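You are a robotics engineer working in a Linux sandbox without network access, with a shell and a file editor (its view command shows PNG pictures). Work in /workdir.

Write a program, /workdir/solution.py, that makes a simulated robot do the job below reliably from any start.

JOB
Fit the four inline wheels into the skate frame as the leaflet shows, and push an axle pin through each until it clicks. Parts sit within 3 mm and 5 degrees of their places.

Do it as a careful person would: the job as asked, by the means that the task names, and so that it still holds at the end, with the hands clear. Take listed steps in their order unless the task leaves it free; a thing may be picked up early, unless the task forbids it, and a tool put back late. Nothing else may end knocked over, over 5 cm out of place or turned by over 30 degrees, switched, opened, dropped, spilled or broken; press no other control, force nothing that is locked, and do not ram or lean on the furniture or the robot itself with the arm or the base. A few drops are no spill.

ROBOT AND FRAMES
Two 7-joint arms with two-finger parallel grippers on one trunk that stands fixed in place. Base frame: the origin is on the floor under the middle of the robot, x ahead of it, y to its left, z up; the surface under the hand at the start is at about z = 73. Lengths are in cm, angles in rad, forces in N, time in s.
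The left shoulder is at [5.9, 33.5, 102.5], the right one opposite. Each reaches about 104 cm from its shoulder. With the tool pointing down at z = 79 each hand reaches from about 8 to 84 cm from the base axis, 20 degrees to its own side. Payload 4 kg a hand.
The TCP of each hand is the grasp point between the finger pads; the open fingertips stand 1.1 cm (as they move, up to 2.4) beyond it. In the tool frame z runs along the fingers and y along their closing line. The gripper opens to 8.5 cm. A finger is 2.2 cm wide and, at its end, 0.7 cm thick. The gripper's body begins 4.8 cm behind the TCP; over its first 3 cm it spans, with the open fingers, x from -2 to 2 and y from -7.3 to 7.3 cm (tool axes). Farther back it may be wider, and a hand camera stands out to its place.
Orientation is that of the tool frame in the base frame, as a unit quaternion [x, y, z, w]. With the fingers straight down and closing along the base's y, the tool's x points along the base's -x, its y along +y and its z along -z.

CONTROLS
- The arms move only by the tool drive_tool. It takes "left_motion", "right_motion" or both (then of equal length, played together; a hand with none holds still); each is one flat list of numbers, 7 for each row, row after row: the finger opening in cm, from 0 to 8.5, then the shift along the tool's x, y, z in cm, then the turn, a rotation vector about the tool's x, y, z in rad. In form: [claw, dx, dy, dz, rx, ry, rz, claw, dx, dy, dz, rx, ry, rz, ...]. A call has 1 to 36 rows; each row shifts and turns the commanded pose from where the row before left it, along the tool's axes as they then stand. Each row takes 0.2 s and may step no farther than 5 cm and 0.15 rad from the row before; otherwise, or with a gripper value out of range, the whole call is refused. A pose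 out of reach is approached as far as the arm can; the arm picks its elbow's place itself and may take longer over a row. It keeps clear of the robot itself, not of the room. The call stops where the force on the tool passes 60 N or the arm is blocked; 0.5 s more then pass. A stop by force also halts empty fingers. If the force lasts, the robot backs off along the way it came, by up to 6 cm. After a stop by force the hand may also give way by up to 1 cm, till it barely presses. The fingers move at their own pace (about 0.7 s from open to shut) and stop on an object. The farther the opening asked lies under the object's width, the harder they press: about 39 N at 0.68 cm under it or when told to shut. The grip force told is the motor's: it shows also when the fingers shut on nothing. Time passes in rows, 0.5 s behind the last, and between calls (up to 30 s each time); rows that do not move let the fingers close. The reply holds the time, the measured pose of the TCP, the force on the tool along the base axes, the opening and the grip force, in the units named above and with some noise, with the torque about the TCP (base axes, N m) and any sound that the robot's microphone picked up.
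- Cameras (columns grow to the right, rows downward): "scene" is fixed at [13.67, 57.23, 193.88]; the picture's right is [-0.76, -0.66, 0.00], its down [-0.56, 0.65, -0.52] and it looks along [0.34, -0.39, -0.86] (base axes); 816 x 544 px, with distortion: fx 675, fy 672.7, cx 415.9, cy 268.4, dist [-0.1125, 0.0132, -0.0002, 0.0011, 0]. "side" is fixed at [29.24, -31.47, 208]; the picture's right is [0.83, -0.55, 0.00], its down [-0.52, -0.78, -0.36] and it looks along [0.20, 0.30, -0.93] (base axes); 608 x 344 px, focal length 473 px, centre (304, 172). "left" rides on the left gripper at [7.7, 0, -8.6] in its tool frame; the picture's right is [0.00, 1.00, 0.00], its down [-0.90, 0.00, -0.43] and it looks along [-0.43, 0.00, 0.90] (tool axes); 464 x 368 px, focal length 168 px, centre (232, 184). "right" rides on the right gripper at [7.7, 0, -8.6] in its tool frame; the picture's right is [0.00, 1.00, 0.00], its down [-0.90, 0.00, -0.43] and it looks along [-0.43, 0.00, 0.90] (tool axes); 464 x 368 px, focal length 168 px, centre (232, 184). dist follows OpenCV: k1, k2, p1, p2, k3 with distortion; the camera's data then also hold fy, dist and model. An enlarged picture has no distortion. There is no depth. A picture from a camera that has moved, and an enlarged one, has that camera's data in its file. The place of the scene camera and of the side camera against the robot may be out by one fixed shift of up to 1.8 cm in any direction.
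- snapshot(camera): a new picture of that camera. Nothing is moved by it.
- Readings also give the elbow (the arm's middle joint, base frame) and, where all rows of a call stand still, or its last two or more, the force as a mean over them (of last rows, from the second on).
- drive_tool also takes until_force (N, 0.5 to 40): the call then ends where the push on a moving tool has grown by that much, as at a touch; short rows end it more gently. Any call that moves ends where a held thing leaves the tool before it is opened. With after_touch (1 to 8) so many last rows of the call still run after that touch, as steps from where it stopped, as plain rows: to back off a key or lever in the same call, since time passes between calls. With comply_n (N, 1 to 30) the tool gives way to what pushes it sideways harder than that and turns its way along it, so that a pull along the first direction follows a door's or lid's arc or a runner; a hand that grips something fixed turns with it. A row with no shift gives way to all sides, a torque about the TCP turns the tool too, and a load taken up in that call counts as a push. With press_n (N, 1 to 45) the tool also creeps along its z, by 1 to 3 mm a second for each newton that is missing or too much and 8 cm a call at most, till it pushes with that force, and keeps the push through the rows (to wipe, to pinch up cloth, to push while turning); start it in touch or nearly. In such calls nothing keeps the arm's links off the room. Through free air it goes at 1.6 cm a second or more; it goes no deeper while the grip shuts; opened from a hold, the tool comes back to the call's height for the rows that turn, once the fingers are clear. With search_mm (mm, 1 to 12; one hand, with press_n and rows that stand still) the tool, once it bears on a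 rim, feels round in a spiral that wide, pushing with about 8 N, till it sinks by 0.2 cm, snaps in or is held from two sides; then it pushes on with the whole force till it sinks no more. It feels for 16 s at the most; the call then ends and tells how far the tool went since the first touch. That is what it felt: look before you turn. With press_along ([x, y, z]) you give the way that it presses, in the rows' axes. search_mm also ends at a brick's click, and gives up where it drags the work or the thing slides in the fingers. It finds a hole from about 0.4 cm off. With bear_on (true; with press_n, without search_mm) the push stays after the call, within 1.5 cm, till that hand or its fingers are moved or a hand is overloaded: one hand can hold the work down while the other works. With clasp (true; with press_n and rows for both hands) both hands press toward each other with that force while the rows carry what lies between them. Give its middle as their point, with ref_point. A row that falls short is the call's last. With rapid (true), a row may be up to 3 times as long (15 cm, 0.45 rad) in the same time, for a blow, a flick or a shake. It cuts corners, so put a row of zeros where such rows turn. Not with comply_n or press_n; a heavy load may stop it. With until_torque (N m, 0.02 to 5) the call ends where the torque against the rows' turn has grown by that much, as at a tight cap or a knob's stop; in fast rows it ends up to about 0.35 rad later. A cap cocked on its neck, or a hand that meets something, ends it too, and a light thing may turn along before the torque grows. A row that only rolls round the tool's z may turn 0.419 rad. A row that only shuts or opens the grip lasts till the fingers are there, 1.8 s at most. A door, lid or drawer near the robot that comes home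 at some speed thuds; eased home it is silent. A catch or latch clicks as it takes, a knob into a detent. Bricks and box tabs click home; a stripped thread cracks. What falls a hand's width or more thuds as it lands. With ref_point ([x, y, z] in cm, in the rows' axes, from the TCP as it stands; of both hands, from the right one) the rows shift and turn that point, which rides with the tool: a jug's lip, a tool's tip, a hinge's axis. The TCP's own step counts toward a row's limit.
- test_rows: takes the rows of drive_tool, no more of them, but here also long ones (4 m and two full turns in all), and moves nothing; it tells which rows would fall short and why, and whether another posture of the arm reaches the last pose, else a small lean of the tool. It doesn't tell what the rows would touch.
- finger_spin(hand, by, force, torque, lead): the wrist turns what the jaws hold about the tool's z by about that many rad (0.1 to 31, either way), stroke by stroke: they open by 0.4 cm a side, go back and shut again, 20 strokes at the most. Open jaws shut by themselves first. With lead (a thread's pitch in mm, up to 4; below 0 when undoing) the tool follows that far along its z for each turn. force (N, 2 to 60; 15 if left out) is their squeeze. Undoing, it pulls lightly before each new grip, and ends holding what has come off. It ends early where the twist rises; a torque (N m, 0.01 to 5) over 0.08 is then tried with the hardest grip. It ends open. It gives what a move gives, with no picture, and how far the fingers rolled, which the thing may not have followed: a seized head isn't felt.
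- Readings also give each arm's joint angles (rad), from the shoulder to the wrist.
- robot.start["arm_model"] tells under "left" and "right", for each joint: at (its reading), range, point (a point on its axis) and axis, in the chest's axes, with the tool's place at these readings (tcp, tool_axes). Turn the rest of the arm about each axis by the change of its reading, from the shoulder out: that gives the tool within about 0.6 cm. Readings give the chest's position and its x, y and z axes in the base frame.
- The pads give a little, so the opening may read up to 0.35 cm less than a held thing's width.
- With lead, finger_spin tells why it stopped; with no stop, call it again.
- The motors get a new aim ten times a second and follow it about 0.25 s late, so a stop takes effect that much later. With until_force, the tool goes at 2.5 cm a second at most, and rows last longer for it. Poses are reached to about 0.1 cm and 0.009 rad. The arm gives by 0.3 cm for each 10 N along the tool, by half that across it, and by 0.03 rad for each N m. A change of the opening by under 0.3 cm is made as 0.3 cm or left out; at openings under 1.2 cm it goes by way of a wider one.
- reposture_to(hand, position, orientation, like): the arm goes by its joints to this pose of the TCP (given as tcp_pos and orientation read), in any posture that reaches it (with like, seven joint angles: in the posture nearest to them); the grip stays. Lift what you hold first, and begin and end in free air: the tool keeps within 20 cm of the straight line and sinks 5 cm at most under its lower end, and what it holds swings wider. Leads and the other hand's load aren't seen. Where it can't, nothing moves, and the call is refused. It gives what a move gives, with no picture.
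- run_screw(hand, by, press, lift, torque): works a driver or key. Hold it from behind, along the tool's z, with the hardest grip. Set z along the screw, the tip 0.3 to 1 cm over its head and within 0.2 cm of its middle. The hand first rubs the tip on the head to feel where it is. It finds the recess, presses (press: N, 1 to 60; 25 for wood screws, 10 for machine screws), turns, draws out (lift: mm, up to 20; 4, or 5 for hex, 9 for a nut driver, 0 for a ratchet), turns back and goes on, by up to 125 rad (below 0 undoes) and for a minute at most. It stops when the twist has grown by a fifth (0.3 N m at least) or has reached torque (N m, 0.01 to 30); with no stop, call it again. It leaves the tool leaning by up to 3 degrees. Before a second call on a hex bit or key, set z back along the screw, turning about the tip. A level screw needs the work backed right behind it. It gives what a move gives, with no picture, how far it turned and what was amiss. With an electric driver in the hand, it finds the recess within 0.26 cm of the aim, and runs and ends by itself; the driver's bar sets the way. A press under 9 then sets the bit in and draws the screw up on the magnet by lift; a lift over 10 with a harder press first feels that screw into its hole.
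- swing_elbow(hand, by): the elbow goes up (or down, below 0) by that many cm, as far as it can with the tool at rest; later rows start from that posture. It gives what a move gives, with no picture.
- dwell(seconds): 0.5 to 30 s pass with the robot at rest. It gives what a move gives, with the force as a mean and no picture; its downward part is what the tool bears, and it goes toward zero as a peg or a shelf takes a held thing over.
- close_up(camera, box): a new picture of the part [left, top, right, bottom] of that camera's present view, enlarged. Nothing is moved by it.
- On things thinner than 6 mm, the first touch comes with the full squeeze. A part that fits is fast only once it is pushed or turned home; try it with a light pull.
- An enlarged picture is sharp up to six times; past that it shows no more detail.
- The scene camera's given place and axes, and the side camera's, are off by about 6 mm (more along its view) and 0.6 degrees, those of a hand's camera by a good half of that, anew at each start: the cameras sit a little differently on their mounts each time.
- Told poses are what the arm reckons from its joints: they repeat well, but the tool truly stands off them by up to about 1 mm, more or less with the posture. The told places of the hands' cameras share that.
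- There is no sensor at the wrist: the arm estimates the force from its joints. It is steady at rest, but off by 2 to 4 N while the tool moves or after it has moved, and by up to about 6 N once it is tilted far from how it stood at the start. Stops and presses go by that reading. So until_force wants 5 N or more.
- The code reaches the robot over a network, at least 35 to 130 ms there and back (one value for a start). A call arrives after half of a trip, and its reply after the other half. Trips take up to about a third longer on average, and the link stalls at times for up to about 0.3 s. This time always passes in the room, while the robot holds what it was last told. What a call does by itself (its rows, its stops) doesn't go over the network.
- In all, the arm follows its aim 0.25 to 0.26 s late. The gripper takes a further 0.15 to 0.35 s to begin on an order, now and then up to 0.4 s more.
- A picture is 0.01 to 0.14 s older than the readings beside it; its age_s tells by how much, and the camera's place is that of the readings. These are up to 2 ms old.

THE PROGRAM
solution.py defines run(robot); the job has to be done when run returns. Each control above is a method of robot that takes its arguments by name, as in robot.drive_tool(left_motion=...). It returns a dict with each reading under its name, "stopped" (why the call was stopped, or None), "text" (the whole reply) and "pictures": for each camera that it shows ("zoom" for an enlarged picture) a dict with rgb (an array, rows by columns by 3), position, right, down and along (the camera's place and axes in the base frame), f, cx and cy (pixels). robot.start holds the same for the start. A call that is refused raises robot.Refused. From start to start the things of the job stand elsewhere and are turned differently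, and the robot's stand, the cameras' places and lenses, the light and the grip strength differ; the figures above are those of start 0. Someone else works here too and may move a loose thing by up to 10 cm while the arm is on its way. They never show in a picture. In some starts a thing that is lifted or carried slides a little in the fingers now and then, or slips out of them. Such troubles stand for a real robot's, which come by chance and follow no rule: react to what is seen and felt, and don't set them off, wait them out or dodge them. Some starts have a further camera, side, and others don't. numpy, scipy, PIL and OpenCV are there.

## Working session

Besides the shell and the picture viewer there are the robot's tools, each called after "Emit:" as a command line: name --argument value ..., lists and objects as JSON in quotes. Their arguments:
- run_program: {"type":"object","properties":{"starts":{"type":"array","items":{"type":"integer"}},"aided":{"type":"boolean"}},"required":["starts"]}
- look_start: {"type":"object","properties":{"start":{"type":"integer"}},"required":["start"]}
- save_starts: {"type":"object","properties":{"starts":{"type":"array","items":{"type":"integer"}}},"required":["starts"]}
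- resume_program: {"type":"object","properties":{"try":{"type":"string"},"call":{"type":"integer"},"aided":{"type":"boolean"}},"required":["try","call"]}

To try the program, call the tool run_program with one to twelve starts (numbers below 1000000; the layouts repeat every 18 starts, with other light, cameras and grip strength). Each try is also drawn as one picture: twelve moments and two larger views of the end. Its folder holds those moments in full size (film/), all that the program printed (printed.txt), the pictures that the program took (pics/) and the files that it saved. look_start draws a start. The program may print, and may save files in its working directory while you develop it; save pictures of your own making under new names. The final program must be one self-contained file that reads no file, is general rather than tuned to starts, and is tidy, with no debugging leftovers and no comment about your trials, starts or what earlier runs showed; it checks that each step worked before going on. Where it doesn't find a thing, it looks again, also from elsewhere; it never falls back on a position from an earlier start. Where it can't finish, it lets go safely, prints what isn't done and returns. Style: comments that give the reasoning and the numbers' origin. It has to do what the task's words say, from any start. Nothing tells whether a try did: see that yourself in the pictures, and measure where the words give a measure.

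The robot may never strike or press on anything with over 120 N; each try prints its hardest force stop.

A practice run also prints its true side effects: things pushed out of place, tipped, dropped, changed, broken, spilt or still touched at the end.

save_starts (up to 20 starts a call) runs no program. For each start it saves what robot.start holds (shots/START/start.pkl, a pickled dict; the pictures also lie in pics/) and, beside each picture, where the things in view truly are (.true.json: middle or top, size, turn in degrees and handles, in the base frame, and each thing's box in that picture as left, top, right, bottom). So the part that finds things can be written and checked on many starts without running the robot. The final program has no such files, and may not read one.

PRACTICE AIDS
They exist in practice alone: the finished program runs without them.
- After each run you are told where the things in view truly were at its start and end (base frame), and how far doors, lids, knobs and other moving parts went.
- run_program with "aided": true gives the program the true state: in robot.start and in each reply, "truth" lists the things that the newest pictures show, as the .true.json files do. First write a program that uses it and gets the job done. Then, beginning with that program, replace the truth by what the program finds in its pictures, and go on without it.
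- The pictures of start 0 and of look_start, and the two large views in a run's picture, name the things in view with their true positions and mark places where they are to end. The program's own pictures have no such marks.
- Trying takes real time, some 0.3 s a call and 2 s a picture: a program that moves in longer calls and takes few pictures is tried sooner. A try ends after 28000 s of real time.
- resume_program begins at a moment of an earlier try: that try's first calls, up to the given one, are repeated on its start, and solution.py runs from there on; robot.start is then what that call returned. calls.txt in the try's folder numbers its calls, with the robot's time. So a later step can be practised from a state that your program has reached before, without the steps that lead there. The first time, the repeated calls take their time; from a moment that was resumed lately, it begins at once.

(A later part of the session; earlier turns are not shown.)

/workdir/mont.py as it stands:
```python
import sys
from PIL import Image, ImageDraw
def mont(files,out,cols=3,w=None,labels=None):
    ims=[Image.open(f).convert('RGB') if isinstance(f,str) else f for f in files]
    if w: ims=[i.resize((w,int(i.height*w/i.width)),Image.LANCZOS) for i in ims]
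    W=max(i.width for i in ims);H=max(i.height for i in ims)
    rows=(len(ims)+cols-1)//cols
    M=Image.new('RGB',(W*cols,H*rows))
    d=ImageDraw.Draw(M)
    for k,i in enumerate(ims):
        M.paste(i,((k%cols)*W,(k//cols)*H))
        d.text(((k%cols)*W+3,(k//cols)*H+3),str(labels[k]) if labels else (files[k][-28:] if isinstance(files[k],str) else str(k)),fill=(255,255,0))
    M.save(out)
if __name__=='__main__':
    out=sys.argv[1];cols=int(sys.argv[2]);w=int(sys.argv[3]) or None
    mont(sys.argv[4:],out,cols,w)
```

Emit:
run_program --starts '[7,13,3,9,12,16]' --aided true

```text
start 7: the program ran to its end; ended at 933 s after 648 calls; force stops 0; side effects: sk wheel0 was dropped, not set down; picture: runs/031_start7/film.png
truly, at the start (base frame, cm): skate frame middle [61.3, 8.7, 77.4], turned -21.0 degrees; orange inline wheel middle [60.2, 40.4, 77.4], turned -89.0 degrees; teal inline wheel middle [50.6, 40.3, 77.4], turned -89.0 degrees; teal inline wheel middle [60.4, 30.0, 77.4], turned -89.0 degrees; orange inline wheel middle [50.8, 29.9, 77.4], turned -89.0 degrees; axle pin middle [53.0, -17.4, 75.3], turned -58.0 degrees; axle pin middle [55.5, -21.5, 75.3], turned -58.0 degrees; axle pin middle [58.1, -25.6, 75.3], turned -58.0 degrees; axle pin middle [60.6, -29.6, 75.3], turned -58.0 degrees; axle pin board middle [55.8, -24.1, 74.2], turned -58.0 degrees; skate wheel board middle [55.5, 35.1, 74.1], turned -89.0 degrees
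truly, at the end (base frame, cm): skate frame middle [61.3, 8.7, 77.4], turned -21.0 degrees; orange inline wheel middle [71.8, 4.6, 80.6], turned -22.0 degrees; teal inline wheel middle [64.8, 7.3, 80.6], turned -21.0 degrees; teal inline wheel middle [57.8, 10.0, 80.6], turned -21.0 degrees; orange inline wheel middle [50.8, 12.8, 80.6], turned -21.0 degrees; axle pin middle [50.6, 12.3, 80.7], turned -21.0 degrees; axle pin middle [57.6, 9.6, 80.6], turned -21.0 degrees; axle pin middle [64.6, 6.8, 80.6], turned -21.0 degrees; axle pin middle [71.6, 4.1, 80.6], turned 159.0 degrees; skate wheel board middle [55.5, 35.1, 74.1], turned -89.0 degrees; axle pin board middle [55.8, -24.3, 74.2], turned -57.0 degrees
dropped at [63.7 29.5 91.4]
Trouble: the part has slipped out of the left hand.
Trouble: the fingers met something beside the orange wheel.
Trouble: the fingers met something beside the orange wheel.
Trouble: the fingers met something beside the orange wheel.
Trouble: the fingers met something beside the orange wheel.
Trouble: the fingers met something beside the orange wheel.
Trouble: the fingers met something beside the orange wheel.
dropped at [71.6  4.9 89.8]
Trouble: the part has slipped out of the left hand.
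Trouble: the fingers met something beside the orange wheel.
Trouble: the fingers met something beside the orange wheel.
Trouble: the fingers met something beside the orange wheel.
Trouble: the left hand finds no way to its goal.
Trouble: the part has slipped out of the right hand.
dropped at [63.9  3.6 89.2]
Trouble: the part has slipped out of the right hand.
Trouble: the teal wheel is not where it was seen.
dropped at [ 66.1 -10.   88. ]
Trouble: the part has slipped out of the right hand.
Trouble: the pin stuck at the mouth of its hole.
Trouble: the pin stuck at the mouth of its hole.
All four wheels are in the frame and all four pins have clicked home.
calls 648 pictures 191

start 13: the program ran to its end; ended at 976 s after 604 calls; force stops 0; side effects: sk pin0 on the floor; picture: runs/031_start13/film.png
truly, at the start (base frame, cm): skate frame middle [54.5, -7.3, 77.4], turned -52.0 degrees; orange inline wheel middle [58.1, 25.0, 77.4], turned -89.0 degrees; teal inline wheel middle [48.5, 24.7, 77.4], turned -89.0 degrees; teal inline wheel middle [58.3, 14.6, 77.4], turned -89.0 degrees; orange inline wheel middle [48.7, 14.3, 77.4], turned -89.0 degrees; axle pin middle [61.6, -27.1, 75.3], turned -88.0 degrees; axle pin middle [61.7, -31.9, 75.3], turned -88.0 degrees; axle pin middle [61.9, -36.7, 75.3], turned -88.0 degrees; axle pin middle [62.0, -41.5, 75.3], turned -88.0 degrees; skate wheel board middle [53.4, 19.6, 74.1], turned -89.0 degrees; axle pin board middle [60.7, -34.3, 74.2], turned -88.0 degrees; skate leaflet middle [89.1, 4.5, 86.3], turned -100.0 degrees
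truly, at the end (base frame, cm): skate frame middle [54.5, -7.3, 77.4], turned -52.0 degrees; orange inline wheel middle [47.6, 1.6, 80.6], turned -52.0 degrees; teal inline wheel middle [56.8, -10.2, 80.6], turned -52.0 degrees; teal inline wheel middle [52.2, -4.3, 80.6], turned -52.0 degrees; orange inline wheel middle [61.4, -16.2, 80.6], turned -52.0 degrees; axle pin middle [39.5, 1.9, 0.6], turned 153.0 degrees; axle pin middle [51.8, -4.6, 80.7], turned -53.0 degrees; axle pin middle [56.4, -10.6, 80.7], turned -52.0 degrees; axle pin middle [61.0, -16.5, 80.6], turned -52.0 degrees; axle pin board middle [60.7, -34.3, 74.2], turned -88.0 degrees
dropped at [47.7  1.6 89. ]
Trouble: the part has slipped out of the left hand.
dropped at [54.4  0.3 91.3]
Trouble: the part has slipped out of the left hand.
dropped at [41.8 -2.6 88.1]
Trouble: the part has slipped out of the right hand.
Trouble: the right hand finds no loose pin.
Trouble: the left hand finds no loose pin.
Trouble: the right hand finds no loose pin.
Trouble: the left hand finds no loose pin.
Trouble: the right hand finds no loose pin.
Trouble: the left hand finds no loose pin.
Trouble: the right hand finds no loose pin.
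Trouble: the left hand finds no loose pin.
Trouble: the right hand did not arrive: it fell short.
Trouble: the right hand finds no loose pin.
Trouble: the left hand finds no loose pin.
Trouble: the left hand did not arrive: it fell short.
Trouble: the right hand finds no loose pin.
Trouble: the left hand finds no loose pin.
Trouble: the right hand finds no loose pin.
Not done: 0 wheels are not in the frame and 1 pins have not clicked home.
calls 604 pictures 191

start 3: the program ran to its end; ended at 660 s after 439 calls; force stops 0; side effects: none; picture: runs/031_start3/film.png
truly, at the start (base frame, cm): skate frame middle [57.3, 4.4, 77.4], turned 136.0 degrees; orange inline wheel middle [65.1, 37.1, 77.4], turned -104.0 degrees; teal inline wheel middle [55.7, 39.4, 77.4], turned -104.0 degrees; teal inline wheel middle [62.6, 27.0, 77.4], turned -104.0 degrees; orange inline wheel middle [53.3, 29.3, 77.4], turned -104.0 degrees; axle pin middle [63.7, -19.4, 75.3], turned -86.0 degrees; axle pin middle [64.1, -24.2, 75.3], turned -86.0 degrees; axle pin middle [64.5, -29.0, 75.3], turned -86.0 degrees; axle pin middle [64.9, -33.7, 75.3], turned -86.0 degrees; skate wheel board middle [59.2, 33.2, 74.1], turned -104.0 degrees; axle pin board middle [63.2, -26.7, 74.2], turned -86.0 degrees
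truly, at the end (base frame, cm): skate frame middle [57.1, 2.9, 77.4], turned 127.0 degrees; orange inline wheel middle [63.8, -6.1, 80.6], turned 127.0 degrees; teal inline wheel middle [54.8, 5.9, 80.6], turned 127.0 degrees; teal inline wheel middle [59.3, -0.1, 80.6], turned -53.0 degrees; orange inline wheel middle [50.3, 11.9, 80.6], turned -53.0 degrees; axle pin middle [64.2, -5.8, 80.7], turned 127.0 degrees; axle pin middle [59.7, 0.2, 80.6], turned 127.0 degrees; axle pin middle [55.2, 6.2, 80.6], turned 127.0 degrees; axle pin middle [50.7, 12.2, 80.6], turned 127.0 degrees; skate wheel board middle [59.1, 33.2, 74.1], turned -103.0 degrees
dropped at [50.4 11.8 88.2]
Trouble: the part has slipped out of the left hand.
dropped at [55.9 39.4 89.4]
Trouble: the part has slipped out of the left hand.
Trouble: the part has slipped out of the left hand.
Trouble: the part has slipped out of the left hand.
dropped at [ 61.7 -29.   88.1]
Trouble: the part has slipped out of the right hand.
Trouble: the right hand finds no way to its goal.
dropped at [60.8  7.5 88. ]
Trouble: the part has slipped out of the right hand.
All four wheels are in the frame and all four pins have clicked home.
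calls 439 pictures 121

start 9: the program ran to its end; ended at 715 s after 473 calls; force stops 0; side effects: none; picture: runs/031_start9/film.png
truly, at the start (base frame, cm): skate frame middle [61.5, 9.7, 77.4], turned 87.0 degrees; orange inline wheel middle [60.5, 42.3, 77.4], turned -97.0 degrees; teal inline wheel middle [51.0, 43.4, 77.4], turned -97.0 degrees; teal inline wheel middle [59.3, 32.0, 77.4], turned -97.0 degrees; orange inline wheel middle [49.8, 33.1, 77.4], turned -97.0 degrees; axle pin middle [59.4, -10.7, 75.3], turned -94.0 degrees; axle pin middle [59.1, -15.5, 75.3], turned -94.0 degrees; axle pin middle [58.7, -20.3, 75.3], turned -94.0 degrees; axle pin middle [58.4, -25.0, 75.3], turned -94.0 degrees; axle pin board middle [57.7, -17.8, 74.2], turned -94.0 degrees; skate wheel board middle [55.2, 37.7, 74.1], turned -97.0 degrees
truly, at the end (base frame, cm): skate frame middle [56.8, 8.2, 77.4], turned 70.0 degrees; orange inline wheel middle [52.8, -2.4, 80.6], turned -110.0 degrees; teal inline wheel middle [58.1, 11.7, 80.6], turned -111.0 degrees; teal inline wheel middle [55.5, 4.7, 80.6], turned -110.0 degrees; orange inline wheel middle [60.7, 18.7, 80.6], turned -111.0 degrees; axle pin middle [61.2, 18.5, 80.6], turned 69.0 degrees; axle pin middle [58.6, 11.5, 80.6], turned 69.0 degrees; axle pin middle [53.3, -2.5, 80.7], turned 69.0 degrees; axle pin middle [55.9, 4.5, 80.7], turned 70.0 degrees; skate wheel board middle [55.1, 37.7, 74.1], turned -98.0 degrees
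dropped at [61.  18.6 91.2]
Trouble: the part has slipped out of the left hand.
dropped at [42.9 23.8 88. ]
Trouble: the part has slipped out of the left hand.
Trouble: the left hand finds no way to its goal.
dropped at [60.4 18.4 89.7]
Trouble: the part has slipped out of the right hand.
Trouble: the part has slipped out of the left hand.
dropped at [67.5 15.6 88.1]
Trouble: the part has slipped out of the right hand.
Trouble: the right hand finds no way to its goal.
All four wheels are in the frame and all four pins have clicked home.
calls 473 pictures 128

start 12: the program ran to its end; ended at 553 s after 341 calls; force stops 0; side effects: none; picture: runs/031_start12/film.png
truly, at the start (base frame, cm): skate frame middle [72.0, -5.5, 77.4], turned 75.0 degrees; orange inline wheel middle [70.7, 26.7, 77.4], turned -88.0 degrees; teal inline wheel middle [61.1, 26.4, 77.4], turned -88.0 degrees; teal inline wheel middle [71.0, 16.3, 77.4], turned -88.0 degrees; orange inline wheel middle [61.4, 16.0, 77.4], turned -88.0 degrees; axle pin middle [65.9, -30.6, 75.3], turned -105.0 degrees; axle pin middle [64.7, -35.3, 75.3], turned -105.0 degrees; axle pin middle [63.5, -39.9, 75.3], turned -105.0 degrees; axle pin middle [62.3, -44.6, 75.3], turned -105.0 degrees; axle pin board middle [63.0, -37.3, 74.2], turned -105.0 degrees; skate wheel board middle [66.0, 21.3, 74.1], turned -88.0 degrees
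truly, at the end (base frame, cm): skate frame middle [62.5, -5.4, 77.4], turned 75.0 degrees; orange inline wheel middle [59.6, -16.3, 80.6], turned -105.0 degrees; teal inline wheel middle [63.4, -1.8, 80.6], turned -105.0 degrees; teal inline wheel middle [61.5, -9.0, 80.6], turned -105.0 degrees; orange inline wheel middle [65.3, 5.5, 80.6], turned -105.0 degrees; axle pin middle [60.1, -16.4, 80.7], turned 75.0 degrees; axle pin middle [62.0, -9.2, 80.7], turned 75.0 degrees; axle pin middle [63.9, -1.9, 80.6], turned 75.0 degrees; axle pin middle [65.8, 5.3, 80.6], turned -104.0 degrees; axle pin board middle [63.0, -37.3, 74.2], turned -105.0 degrees
dropped at [65.7  5.3 88.2]
Trouble: the part has slipped out of the left hand.
dropped at [ 60.2 -15.8  91.3]
Trouble: the part has slipped out of the left hand.
dropped at [ 68.3 -12.5  88.1]
Trouble: the part has slipped out of the right hand.
dropped at [72.1 -1.8 88.3]
Trouble: the part has slipped out of the right hand.
All four wheels are in the frame and all four pins have clicked home.
calls 341 pictures 92

start 16: the program ran to its end; ended at 945 s after 592 calls; force stops 0; side effects: sk wheel3 on the floor; picture: runs/031_start16/film.png
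truly, at the start (base frame, cm): skate frame middle [62.4, 16.4, 77.4], turned -127.0 degrees; orange inline wheel middle [58.1, 49.5, 77.4], turned -87.0 degrees; teal inline wheel middle [48.5, 49.0, 77.4], turned -87.0 degrees; teal inline wheel middle [58.6, 39.1, 77.4], turned -87.0 degrees; orange inline wheel middle [49.1, 38.6, 77.4], turned -87.0 degrees; axle pin middle [59.0, -11.9, 75.3], turned -102.0 degrees; axle pin middle [58.0, -16.6, 75.3], turned -102.0 degrees; axle pin middle [57.0, -21.3, 75.3], turned -102.0 degrees; axle pin middle [56.0, -26.0, 75.3], turned -102.0 degrees; skate wheel board middle [53.6, 44.0, 74.1], turned -87.0 degrees; axle pin board middle [56.4, -18.7, 74.2], turned -102.0 degrees
truly, at the end (base frame, cm): skate frame middle [57.8, 13.3, 77.4], turned -126.0 degrees; orange inline wheel middle [51.1, 4.3, 80.6], turned -127.0 degrees; teal inline wheel middle [48.5, 49.0, 77.4], turned -87.0 degrees; teal inline wheel middle [58.6, 39.1, 77.4], turned -87.0 degrees; orange inline wheel middle [48.4, 4.2, 1.2], turned 55.0 degrees; axle pin middle [59.0, -11.9, 75.3], turned -102.0 degrees; axle pin middle [58.0, -16.6, 75.3], turned -102.0 degrees; axle pin middle [57.0, -21.3, 75.3], turned -102.0 degrees; axle pin middle [56.0, -26.0, 75.3], turned -102.0 degrees; skate wheel board middle [53.5, 44.0, 74.1], turned -87.0 degrees
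dropped at [49.2 38.6 91.4]
Trouble: the part has slipped out of the left hand.
dropped at [50.7 10.  91.3]
Trouble: the part has slipped out of the left hand.
Trouble: the left hand finds no way to its goal.
dropped at [51.1  4.5 89.9]
Trouble: the part has slipped out of the right hand.
dropped at [51.   4.3 89.8]
Trouble: the part has slipped out of the right hand.
Trouble: the right hand finds no way to its goal.
Trouble: the left hand finds no loose orange wheel.
Trouble: the right hand finds no loose orange wheel.
Trouble: the left hand finds no loose orange wheel.
Trouble: the right hand finds no loose orange wheel.
Trouble: the left hand finds no loose orange wheel.
Trouble: the right hand finds no loose orange wheel.
Trouble: the left hand finds no loose orange wheel.
Trouble: the right hand did not arrive: it fell short.
Trouble: the right hand finds no loose orange wheel.
Trouble: the left hand finds no loose orange wheel.
Trouble: the right hand finds no loose orange wheel.
Trouble: the left hand finds no loose orange wheel.
Trouble: the right hand finds no loose orange wheel.
Trouble: the left hand did not arrive: it fell short.
Trouble: the left hand finds no loose orange wheel.
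Trouble: the right hand finds no loose orange wheel.
Not done: 3 wheels are not in the frame and 4 pins have not clicked home.
calls 592 pictures 196
```

```bash
cd /workdir; python3 rp.py runs/031_start7 2>&1 | awk '/mount_pin/{exit} /mount_wheel/{f=1} f' | grep -v "fit_frame\| test \|style \[" | grep -v "^==.*xx" | cut -c1-150 | grep -v "fit_wheel.*sup 0.9\|fit_wheel.*sup 1.0" | head -120
```

```text
== mount_wheel (-11.25,) #24 t14.1
  #35 locate_wheel orange [60.22 40.41 77.53] [1.2 0.1] sup 0.71 | err [0.02 0.01 0.13] 0.2 tilt 90
  #37 style (2.4, np.float64(5.0), 0.0, array([ 0., -0.,  0.])) span 57.4 twist 1.64
  #44 t39.5 left [60.2, 40.4, 79.66] F[-0.1, -0.8, 0.7] o5.04 g0.1 rows14 8  
  #48 t45.7 left [63.58, 29.6, 91.34] F[-0.3, -0.6, -0.5] o3.57 g0.1 rows4   thud
dropped at [63.7 29.5 91.4]
Trouble: the part has slipped out of the left hand.
== mount_wheel (-11.25,) #51 t49.4
  #59 locate_wheel orange [68.39 30.85 74.34] [ 3.5 88.7] sup 1.00
  #61 style (7.0, 8.5, 2.58, array([-44.,   9.,   0.])) span 70.2 twist 1.23
  #68 t76.8 left [68.36, 31.12, 75.55] F[0.2, -1.3, 1.8] o8.53 g0.0 rows14 8 stopped in row 14 (left hand): the force on the tool changed by as much a
Trouble: the fingers met something beside the orange wheel.
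== mount_wheel (-11.25,) #69 t79.2
  #77 locate_wheel orange [68.36 30.85 74.39] [153.4  89.4] sup 0.98
  #79 style (7.0, 8.5, 2.92, array([-34.,   7.,   0.])) span 68.8 twist 4.18
  #83 fit_wheel orange [68.36 30.85 74.23] [-22.4  89.8] sup 0.88
  #85 t100.5 left [68.42, 31.06, 75.36] F[-0.9, 0.1, 1.8] o8.53 g0.0 rows14 8 stopped in row 14 (left hand): the force on the tool changed by as much 
Trouble: the fingers met something beside the orange wheel.
== mount_wheel (-11.25,) #86 t102.9
  #94 locate_wheel orange [68.38 30.86 74.29] [-9.2 86.3] sup 1.00
  #96 style (7.0, 8.5, 2.95, array([-32.,  14.,   0.])) span 72.2 twist 1.12
  #102 t123.6 left [68.45, 31.02, 75.72] F[-2.2, -0.9, 2.8] o8.53 g0.0 rows14 8 stopped in row 14 (left hand): the force on the tool changed by as muc
Trouble: the fingers met something beside the orange wheel.
== mount_wheel (-11.25,) #103 t126.0
  #111 locate_wheel orange [68.38 30.86 74.3 ] [-52.3  89.3] sup 1.00
  #113 style (7.0, 8.5, 2.9, array([-35.,   4.,   0.])) span 67.6 twist 1.31
  #119 t147.9 left [68.51, 31.09, 75.46] F[0.1, 0.1, 1.6] o8.53 g0.2 rows14 8 stopped in row 14 (left hand): the force on the tool changed by as much 
Trouble: the fingers met something beside the orange wheel.
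== mount_wheel (-11.25,) #120 t150.3
  #128 locate_wheel orange [68.36 30.85 74.35] [ 5.2 89.8] sup 1.00
  #130 style (7.0, 8.5, 2.92, array([-32.,  15.,   0.])) span 72.3 twist 4.13
  #135 fit_wheel orange [68.36 30.85 74.24] [-18.7  89.8] sup 0.88
  #137 t172.5 left [68.44, 30.99, 75.4] F[-1.1, -0.1, 6.8] o8.53 g0.3 rows14 8  
Trouble: the fingers met something beside the orange wheel.
== mount_wheel (-11.25,) #138 t174.9
  #146 locate_wheel orange [68.36 30.86 74.42] [168.7  88.6] sup 0.99
  #148 style (7.0, 8.5, 2.89, array([33., 11., -0.])) span 72.0 twist 2.13
  #153 fit_wheel orange [68.36 30.86 74.23] [-19.   89.6] sup 0.72
  #155 t195.4 left [68.47, 30.64, 75.29] F[-1.1, -1.5, 5.4] o8.53 g0.3 rows14 8  
Trouble: the fingers met something beside the orange wheel.
== mount_wheel (-11.25,) #156 t197.8
  #168 locate_wheel orange [68.36 30.88 74.34] [61.7 88.9] sup 1.00
  #170 style (7.0, 8.5, 3.31, array([-22.,  12.,   0.])) span 70.8 twist 4.03
  #177 t226.4 left [68.47, 31.01, 75.11] F[0.3, 0.4, 4.5] o8.57 g0.7 rows14 8  
  #181 t235.1 left [71.66, 4.84, 89.85] F[0.6, -0.2, -0.5] o8.27 g0.1 rows17   thud
dropped at [71.6  4.9 89.8]
Trouble: the part has slipped out of the left hand.
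== mount_wheel (-11.25,) #184 t238.3
  #192 locate_wheel orange [80.99  6.26 74.27] [116.8  89.5] sup 1.00 | err [-0.01 -0.04  0.07] 86.8 tilt 180
  #194 style (7.0, 8.5, 2.59, array([-44.,  -9.,   0.])) span 71.3 twist 1.71
  #196 fit_wheel orange [80.99  6.25 74.3 ] [-22.9  89.9] sup 0.87 | err [-0.01 -0.05  0.1 ] -52.9 tilt 180
  #201 t266.3 left [81.05, 6.54, 76.51] F[0.8, 1.0, -0.3] o8.48 g0.0 rows14 8 stopped in row 11 (left hand): the force on the tool changed by as much 
Trouble: the fingers met something beside the orange wheel.
== mount_wheel (-11.25,) #202 t268.5
  #210 locate_wheel orange [81.    6.26 74.3 ] [109.1  89.6] sup 1.00 | err [-0.   -0.04  0.1 ] 79.1 tilt 180
  #212 style (7.0, 8.5, 2.59, array([-43., -15.,   0.])) span 68.7 twist 1.75
  #219 t295.8 left [80.98, 6.54, 75.5] F[0.3, 1.2, -1.0] o8.48 g0.0 rows14 8 stopped in row 14 (left hand): the force on the tool changed by as much a
Trouble: the fingers met something beside the orange wheel.
== mount_wheel (-11.25,) #220 t298.2
  #228 locate_wheel orange [80.98  6.28 74.34] [-137.8   89.9] sup 1.00 | err [-0.02 -0.02  0.14] 12.2 tilt 180
  #230 style (7.0, 8.5, 2.57, array([-44., -10.,   0.])) span 71.2 twist 1.66
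  #236 t323.8 left [81.02, 6.62, 75.61] F[1.3, 0.1, 0.2] o8.48 g0.2 rows14 8 stopped in row 14 (left hand): the force on the tool changed by as much a
Trouble: the fingers met something beside the orange wheel.
== mount_wheel (-11.25,) #237 t326.2
  #245 locate_wheel orange [80.99  6.27 74.34] [15.8 89.7] sup 1.00 | err [-0.01 -0.03  0.14] -14.2 tilt 180
  #247 style (7.0, 8.5, 2.92, array([-34., -10.,   0.])) span 71.9 twist 4.91
  #251 fit_wheel orange [80.99  6.24 74.26] [53.4 89.8] sup 0.88 | err [-0.01 -0.06  0.06] 23.4 tilt 180
  #253 t347.1 left [80.92, 6.47, 75.08] F[0.2, 2.4, 1.4] o8.48 g0.0 rows14 8  
  #259 fit_wheel orange [ 0.25 -0.    0.79] [179.8 -55.1] sup 0.66 | err [-0.    0.05  0.01] 71.6 tilt 137
Trouble: the left hand finds no way to its goal.
  #266 t370.6 left [48.08, 1.78, 75.15] F[-0.5, 0.2, -0.7] o6.95 g39.3 rows7 6  
== mount_wheel (-11.25,) #268 t374.4
  #282 locate_wheel orange [48.16  2.01 74.13] [141.5  88.3] sup 0.94 | err [ 0.06  0.01 -0.07] -47.5 tilt 180
  #284 style (7.0, 8.5, 2.51, array([28., 35., -0.])) span 63.8 twist 5.08
  #291 t406.2 right [48.41, 1.8, 74.82] F[1.4, 0.3, 0.4] o8.53 g0.0 rows14 8  
  #293 t409.7 right [48.5, 1.81, 82.46] F[2.0, 0.3, 0.4] o1.89 g0.1 rows9  stopped in row 5 (right hand): the held thing left the tool; the commanded 
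Trouble: the part has slipped out of the right hand.
== mount_wheel (-11.25,) #295 t414.0
  #306 locate_wheel orange [47.78  0.88 74.17] [141.6  87.7] sup 0.98
  #308 style (7.0, 8.5, 2.49, array([28., 35., -0.])) span 63.1 twist 5.04
  #314 t441.1 right [48.03, 0.6, 74.77] F[2.2, 1.3, 1.5] o8.53 g0.1 rows14 8  
  #318 t448.1 right [63.9, 3.61, 89.16] F[0.2, -2.2, 0.2] o8.27 g0.1 rows9   thud
dropped at [63.9  3.6 89.2]
Trouble: the part has slipped out of the right hand.
== mount_wheel (-11.25,) #321 t451.3
  #329 locate_wheel orange [ 61.66 -15.25  74.24] [-96.9  88.4] sup 1.00
  #331 style (7.0, 8.5, 2.52, array([-45.,  -6.,   0.])) span 66.6 twist 1.22
  #338 t477.9 right [61.49, -14.87, 74.86] F[-1.8, -3.7, 0.6] o8.53 g0.2 rows14 8  
  #351 fit_wheel orange [-0.58  0.    0.69] [  0.8 -45.5] sup 0.62 | err [ 0.14 -0.07  0.  ] -27.8 tilt 107
  #357 t513.5 right [71.54, 3.72, 83.66] F[-0.6, 1.6, -1.4] o6.95 g38.1 rows8 14  
== mount_wheel (11.25,) #363 t521.6
  #367 style (2.4, np.float64(5.1), 0.0, array([ 0., -0.,  0.])) span 48.2 twist 1.45
  #374 t540.8 left [50.68, 29.87, 79.75] F[-0.1, -0.3, 0.4] o5.12 g0.1 rows14 8  
  #380 fit_wheel orange [-0.02  0.01  2.37] [-90.4   0.3] sup 0.85 | err [ 0.02 -0.05  0.02] -0.2 tilt 90
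  #385 t556.0 left [50.78, 12.78, 84.38] F[-1.4, -1.7, 0.8] o2.39 g38.8 rows13 14  
== mount_wheel (-3.75,) #391 t560.2
  #393 style (2.4, np.float64(5.3), 0.0, array([ 0., -0.,  0.])) span 48.5 twist 1.17
  #400 t572.8 left [50.66, 40.3, 79.57] F[-0.3, -1.8, 0.2] o5.35 g0.1 rows14 8  
  #406 fit_wheel teal [ 0.01 -0.    2.18] [89.7  0. ] sup 0.80 | err [ 0.01 -0.04  0.02] 0.8 tilt 90
  #411 t588.3 left [64.74, 7.31, 84.26] F[-0.3, -1.2, -0.8] o2.39 g38.6 rows12 14  
== mount_wheel (3.75,) #417 t592.5
  #419 style (2.4, np.float64(5.1), 0.0, array([ 0., -0.,  0.])) span 57.2 twist 1.47
  #421 fit_wheel teal [59.3  29.99 77.28] [13.  -0.2] sup 0.21 | err [-0.   -0.01  0.08] 12.0 tilt 117
Trouble: the teal wheel is not where it was seen.
== mount_wheel (3.75,) #421 t597.0
  #429 locate_wheel teal [59.32 30.01 77.25] [ 0.9 27.3] sup 0.85 | err [0.02 0.01 0.05] -0.1 tilt 117
  #431 style (2.4, 8.5, 0.0, array([ 0., -0.,  0.])) span 57.1 twist 1.45
  #433 fit_wheel teal [59.33 30.06 77.15] [ 0.1 28.2] sup 0.81 | err [ 0.03  0.06 -0.05] -0.9 tilt 117
  #435 fit_wheel teal [59.33 30.03 77.13] [-0.1 28.3] sup 0.80 | err [ 0.03  0.03 -0.07] -1.1 tilt 117
  #438 t618.1 left [60.3, 30.07, 79.62] F[0.6, -1.1, 0.7] o8.53 g0.1 rows14 8  
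  #444 fit_wheel teal [0.03 0.   2.22] [-90.4   0.3] sup 0.81 | err [-0.01 -0.03  0.02] -0.1 tilt 90
  #449 t633.9 left [57.72, 10.02, 84.34] F[-0.4, -1.0, -0.2] o2.39 g38.7 rows12 14  
```

```bash
cd /workdir && for s in 12 13 3 9; do echo "## $s"; python3 rp.py runs/031_start$s 2>&1 | awk '/mount_pin/{exit} /mount_wheel/{f=1} f' | grep "dropped\|locate\|^==\|style (" | cut -c1-130; done
```

```text
## 12
== mount_wheel (-11.25,) #25 t25.1
  relocate [-9.  0.  0.] 0 strain 148->20 crowd 0.0->0.0
  #43 style (2.4, np.float64(5.0), 0.0, array([ 0., -0.,  0.])) span 60.2 twist 1.92
dropped at [65.7  5.3 88.2]
== mount_wheel (-11.25,) #61 t90.9
  #69 locate_wheel orange [65.6   5.4  80.63] [-15.3  -0.7] sup 0.99 | err [-0.   -0.    0.03] -0.3 tilt 90
== mount_wheel (11.25,) #69 t102.2
  #71 style (2.4, np.float64(5.0), 0.0, array([ 0., -0.,  0.])) span 66.7 twist 4.56
dropped at [ 60.2 -15.8  91.3]
== mount_wheel (11.25,) #84 t126.8
  #94 locate_wheel orange [ 60.   -16.35  80.61] [-15.   -0.2] sup 0.99 | err [-0.    0.05  0.01] 0.0 tilt 90
== mount_wheel (-3.75,) #94 t149.5
  #96 style (2.4, np.float64(5.1), 0.0, array([ 0., -0.,  0.])) span 57.9 twist 4.52
== mount_wheel (3.75,) #119 t183.6
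  #121 style (2.4, np.float64(5.0), 0.0, array([ 0., -0.,  0.])) span 68.9 twist 4.82
## 13
== mount_wheel (-11.25,) #24 t15.5
  #26 style (2.4, np.float64(5.2), 0.0, array([ 0., -0.,  0.])) span 49.8 twist 2.09
== mount_wheel (11.25,) #48 t47.0
  #50 style (2.4, np.float64(5.0), 0.0, array([ 0., -0.,  0.])) span 55.2 twist 1.83
dropped at [47.7  1.6 89. ]
== mount_wheel (11.25,) #69 t74.2
  #77 locate_wheel orange [47.71  1.71 80.6 ] [37.8  0.7] sup 1.00 | err [ 0.11  0.11 -0.  ] -0.2 tilt 90
== mount_wheel (-3.75,) #77 t88.5
  #79 style (2.4, np.float64(5.1), 0.0, array([ 0., -0.,  0.])) span 46.5 twist 4.53
dropped at [54.4  0.3 91.3]
== mount_wheel (-3.75,) #94 t113.9
  #105 locate_wheel teal [78.8  21.37 74.18] [-143.2   88.6] sup 0.90 | err [ 0.    0.07 -0.02] 26.8 tilt 0
  #107 style (7.0, 8.5, 2.58, array([-28., -35.,   0.])) span 55.9 twist 1.80
== mount_wheel (3.75,) #132 t178.8
  #134 style (2.4, np.float64(5.0), 0.0, array([ 0., -0.,  0.])) span 58.1 twist 1.88
## 3
== mount_wheel (-11.25,) #24 t13.2
  relocate [ 0.  -1.5  0. ] -9 strain 28->19 crowd 0.0->0.0
  #38 style (2.4, np.float64(5.1), 0.0, array([ 0., -0.,  0.])) span 50.5 twist 1.68
dropped at [50.4 11.8 88.2]
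== mount_wheel (-11.25,) #57 t62.4
  #65 locate_wheel orange [50.38 11.84 80.54] [-142.5   -1.3] sup 1.00 | err [ 0.08 -0.06 -0.06] 0.5 tilt 90
== mount_wheel (11.25,) #65 t76.7
  #67 style (2.4, np.float64(5.0), 0.0, array([ 0., -0.,  0.])) span 61.4 twist 4.20
== mount_wheel (-3.75,) #90 t109.6
  #92 style (2.4, np.float64(5.3), 0.0, array([ 0., -0.,  0.])) span 53.1 twist 4.08
dropped at [55.9 39.4 89.4]
== mount_wheel (-3.75,) #105 t130.9
  #118 locate_wheel teal [59.51 38.58 75.78] [-16.4  74.6] sup 1.00 | err [ 0.11 -0.02 -0.02] 6.6 tilt 18
  #120 style (7.0, 8.5, 2.03, array([-13., -43.,   0.])) span 35.2 twist 3.68
== mount_wheel (-3.75,) #131 t173.5
  #139 locate_wheel teal [57.01 48.15 73.98] [24.3 86. ] sup 0.99
  #141 style (7.0, 8.5, 2.57, array([-41., -19.,   0.])) span 55.2 twist 1.29
== mount_wheel (-3.75,) #152 t207.0
  #164 locate_wheel teal [54.59 48.66 73.87] [-75.8  86.2] sup 1.00
  #166 style (7.0, 8.5, 2.44, array([-44., -11.,   0.])) span 57.3 twist 1.19
== mount_wheel (3.75,) #189 t260.5
  #191 style (2.4, np.float64(5.0), 0.0, array([ 0., -0.,  0.])) span 59.5 twist 1.67
## 9
== mount_wheel (-11.25,) #24 t12.5
  relocate [-4.5 -1.5  0. ] -17 strain 40->20 crowd 1.4->0.0
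  #38 style (2.4, np.float64(5.0), 0.0, array([ 0., -0.,  0.])) span 47.2 twist 1.81
dropped at [61.  18.6 91.2]
== mount_wheel (-11.25,) #52 t58.9
  #60 locate_wheel orange [42.92 24.04 74.23] [-166.7   89.7] sup 1.00 | err [0.02 0.04 0.03] -1.7 tilt 0
  #62 style (7.0, 8.5, 2.57, array([45., -1.,  0.])) span 48.9 twist 5.55
dropped at [42.9 23.8 88. ]
== mount_wheel (-11.25,) #74 t92.1
  #86 locate_wheel orange [43.91 23.18 74.17] [-99.9  87.1] sup 1.00 | err [ 0.01 -0.02 -0.03] 63.1 tilt 0
  #88 style (7.0, 8.5, 2.82, array([-34.,   6.,   0.])) span 43.4 twist 1.23
== mount_wheel (-11.25,) #109 t147.7
  #123 locate_wheel orange [75.83 13.87 74.26] [-138.6   88.7] sup 0.88 | err [-0.07 -0.03  0.06] -18.6 tilt 0
  #125 style (7.0, 8.5, 2.62, array([ 30., -34.,   0.])) span 62.9 twist 3.22
dropped at [60.4 18.4 89.7]
== mount_wheel (-11.25,) #143 t196.1
  #154 locate_wheel orange [64.72  1.85 74.23] [-109.    89.8] sup 1.00 | err [0.02 0.05 0.03] -23.0 tilt 0
  #156 style (7.0, 8.5, 2.58, array([44.,  9., -0.])) span 64.9 twist 4.61
== mount_wheel (11.25,) #180 t253.8
  #184 style (2.4, np.float64(5.1), 0.0, array([ 0., -0.,  0.])) span 58.0 twist 1.47
== mount_wheel (-3.75,) #208 t293.6
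  #210 style (2.4, np.float64(5.0), 0.0, array([ 0., -0.,  0.])) span 49.3 twist 1.46
== mount_wheel (3.75,) #234 t326.6
  #236 style (2.4, np.float64(5.1), 0.0, array([ 0., -0.,  0.])) span 56.3 twist 1.72
== mount_wheel (3.75,) #246 t342.0
  #254 locate_wheel teal [58.12 32.17 77.21] [-6.9 32.9] sup 0.97 | err [0.02 0.07 0.01] -2.9 tilt 122
  #256 style (2.4, 8.5, 0.0, array([ 0., -0.,  0.])) span 56.2 twist 4.39
```

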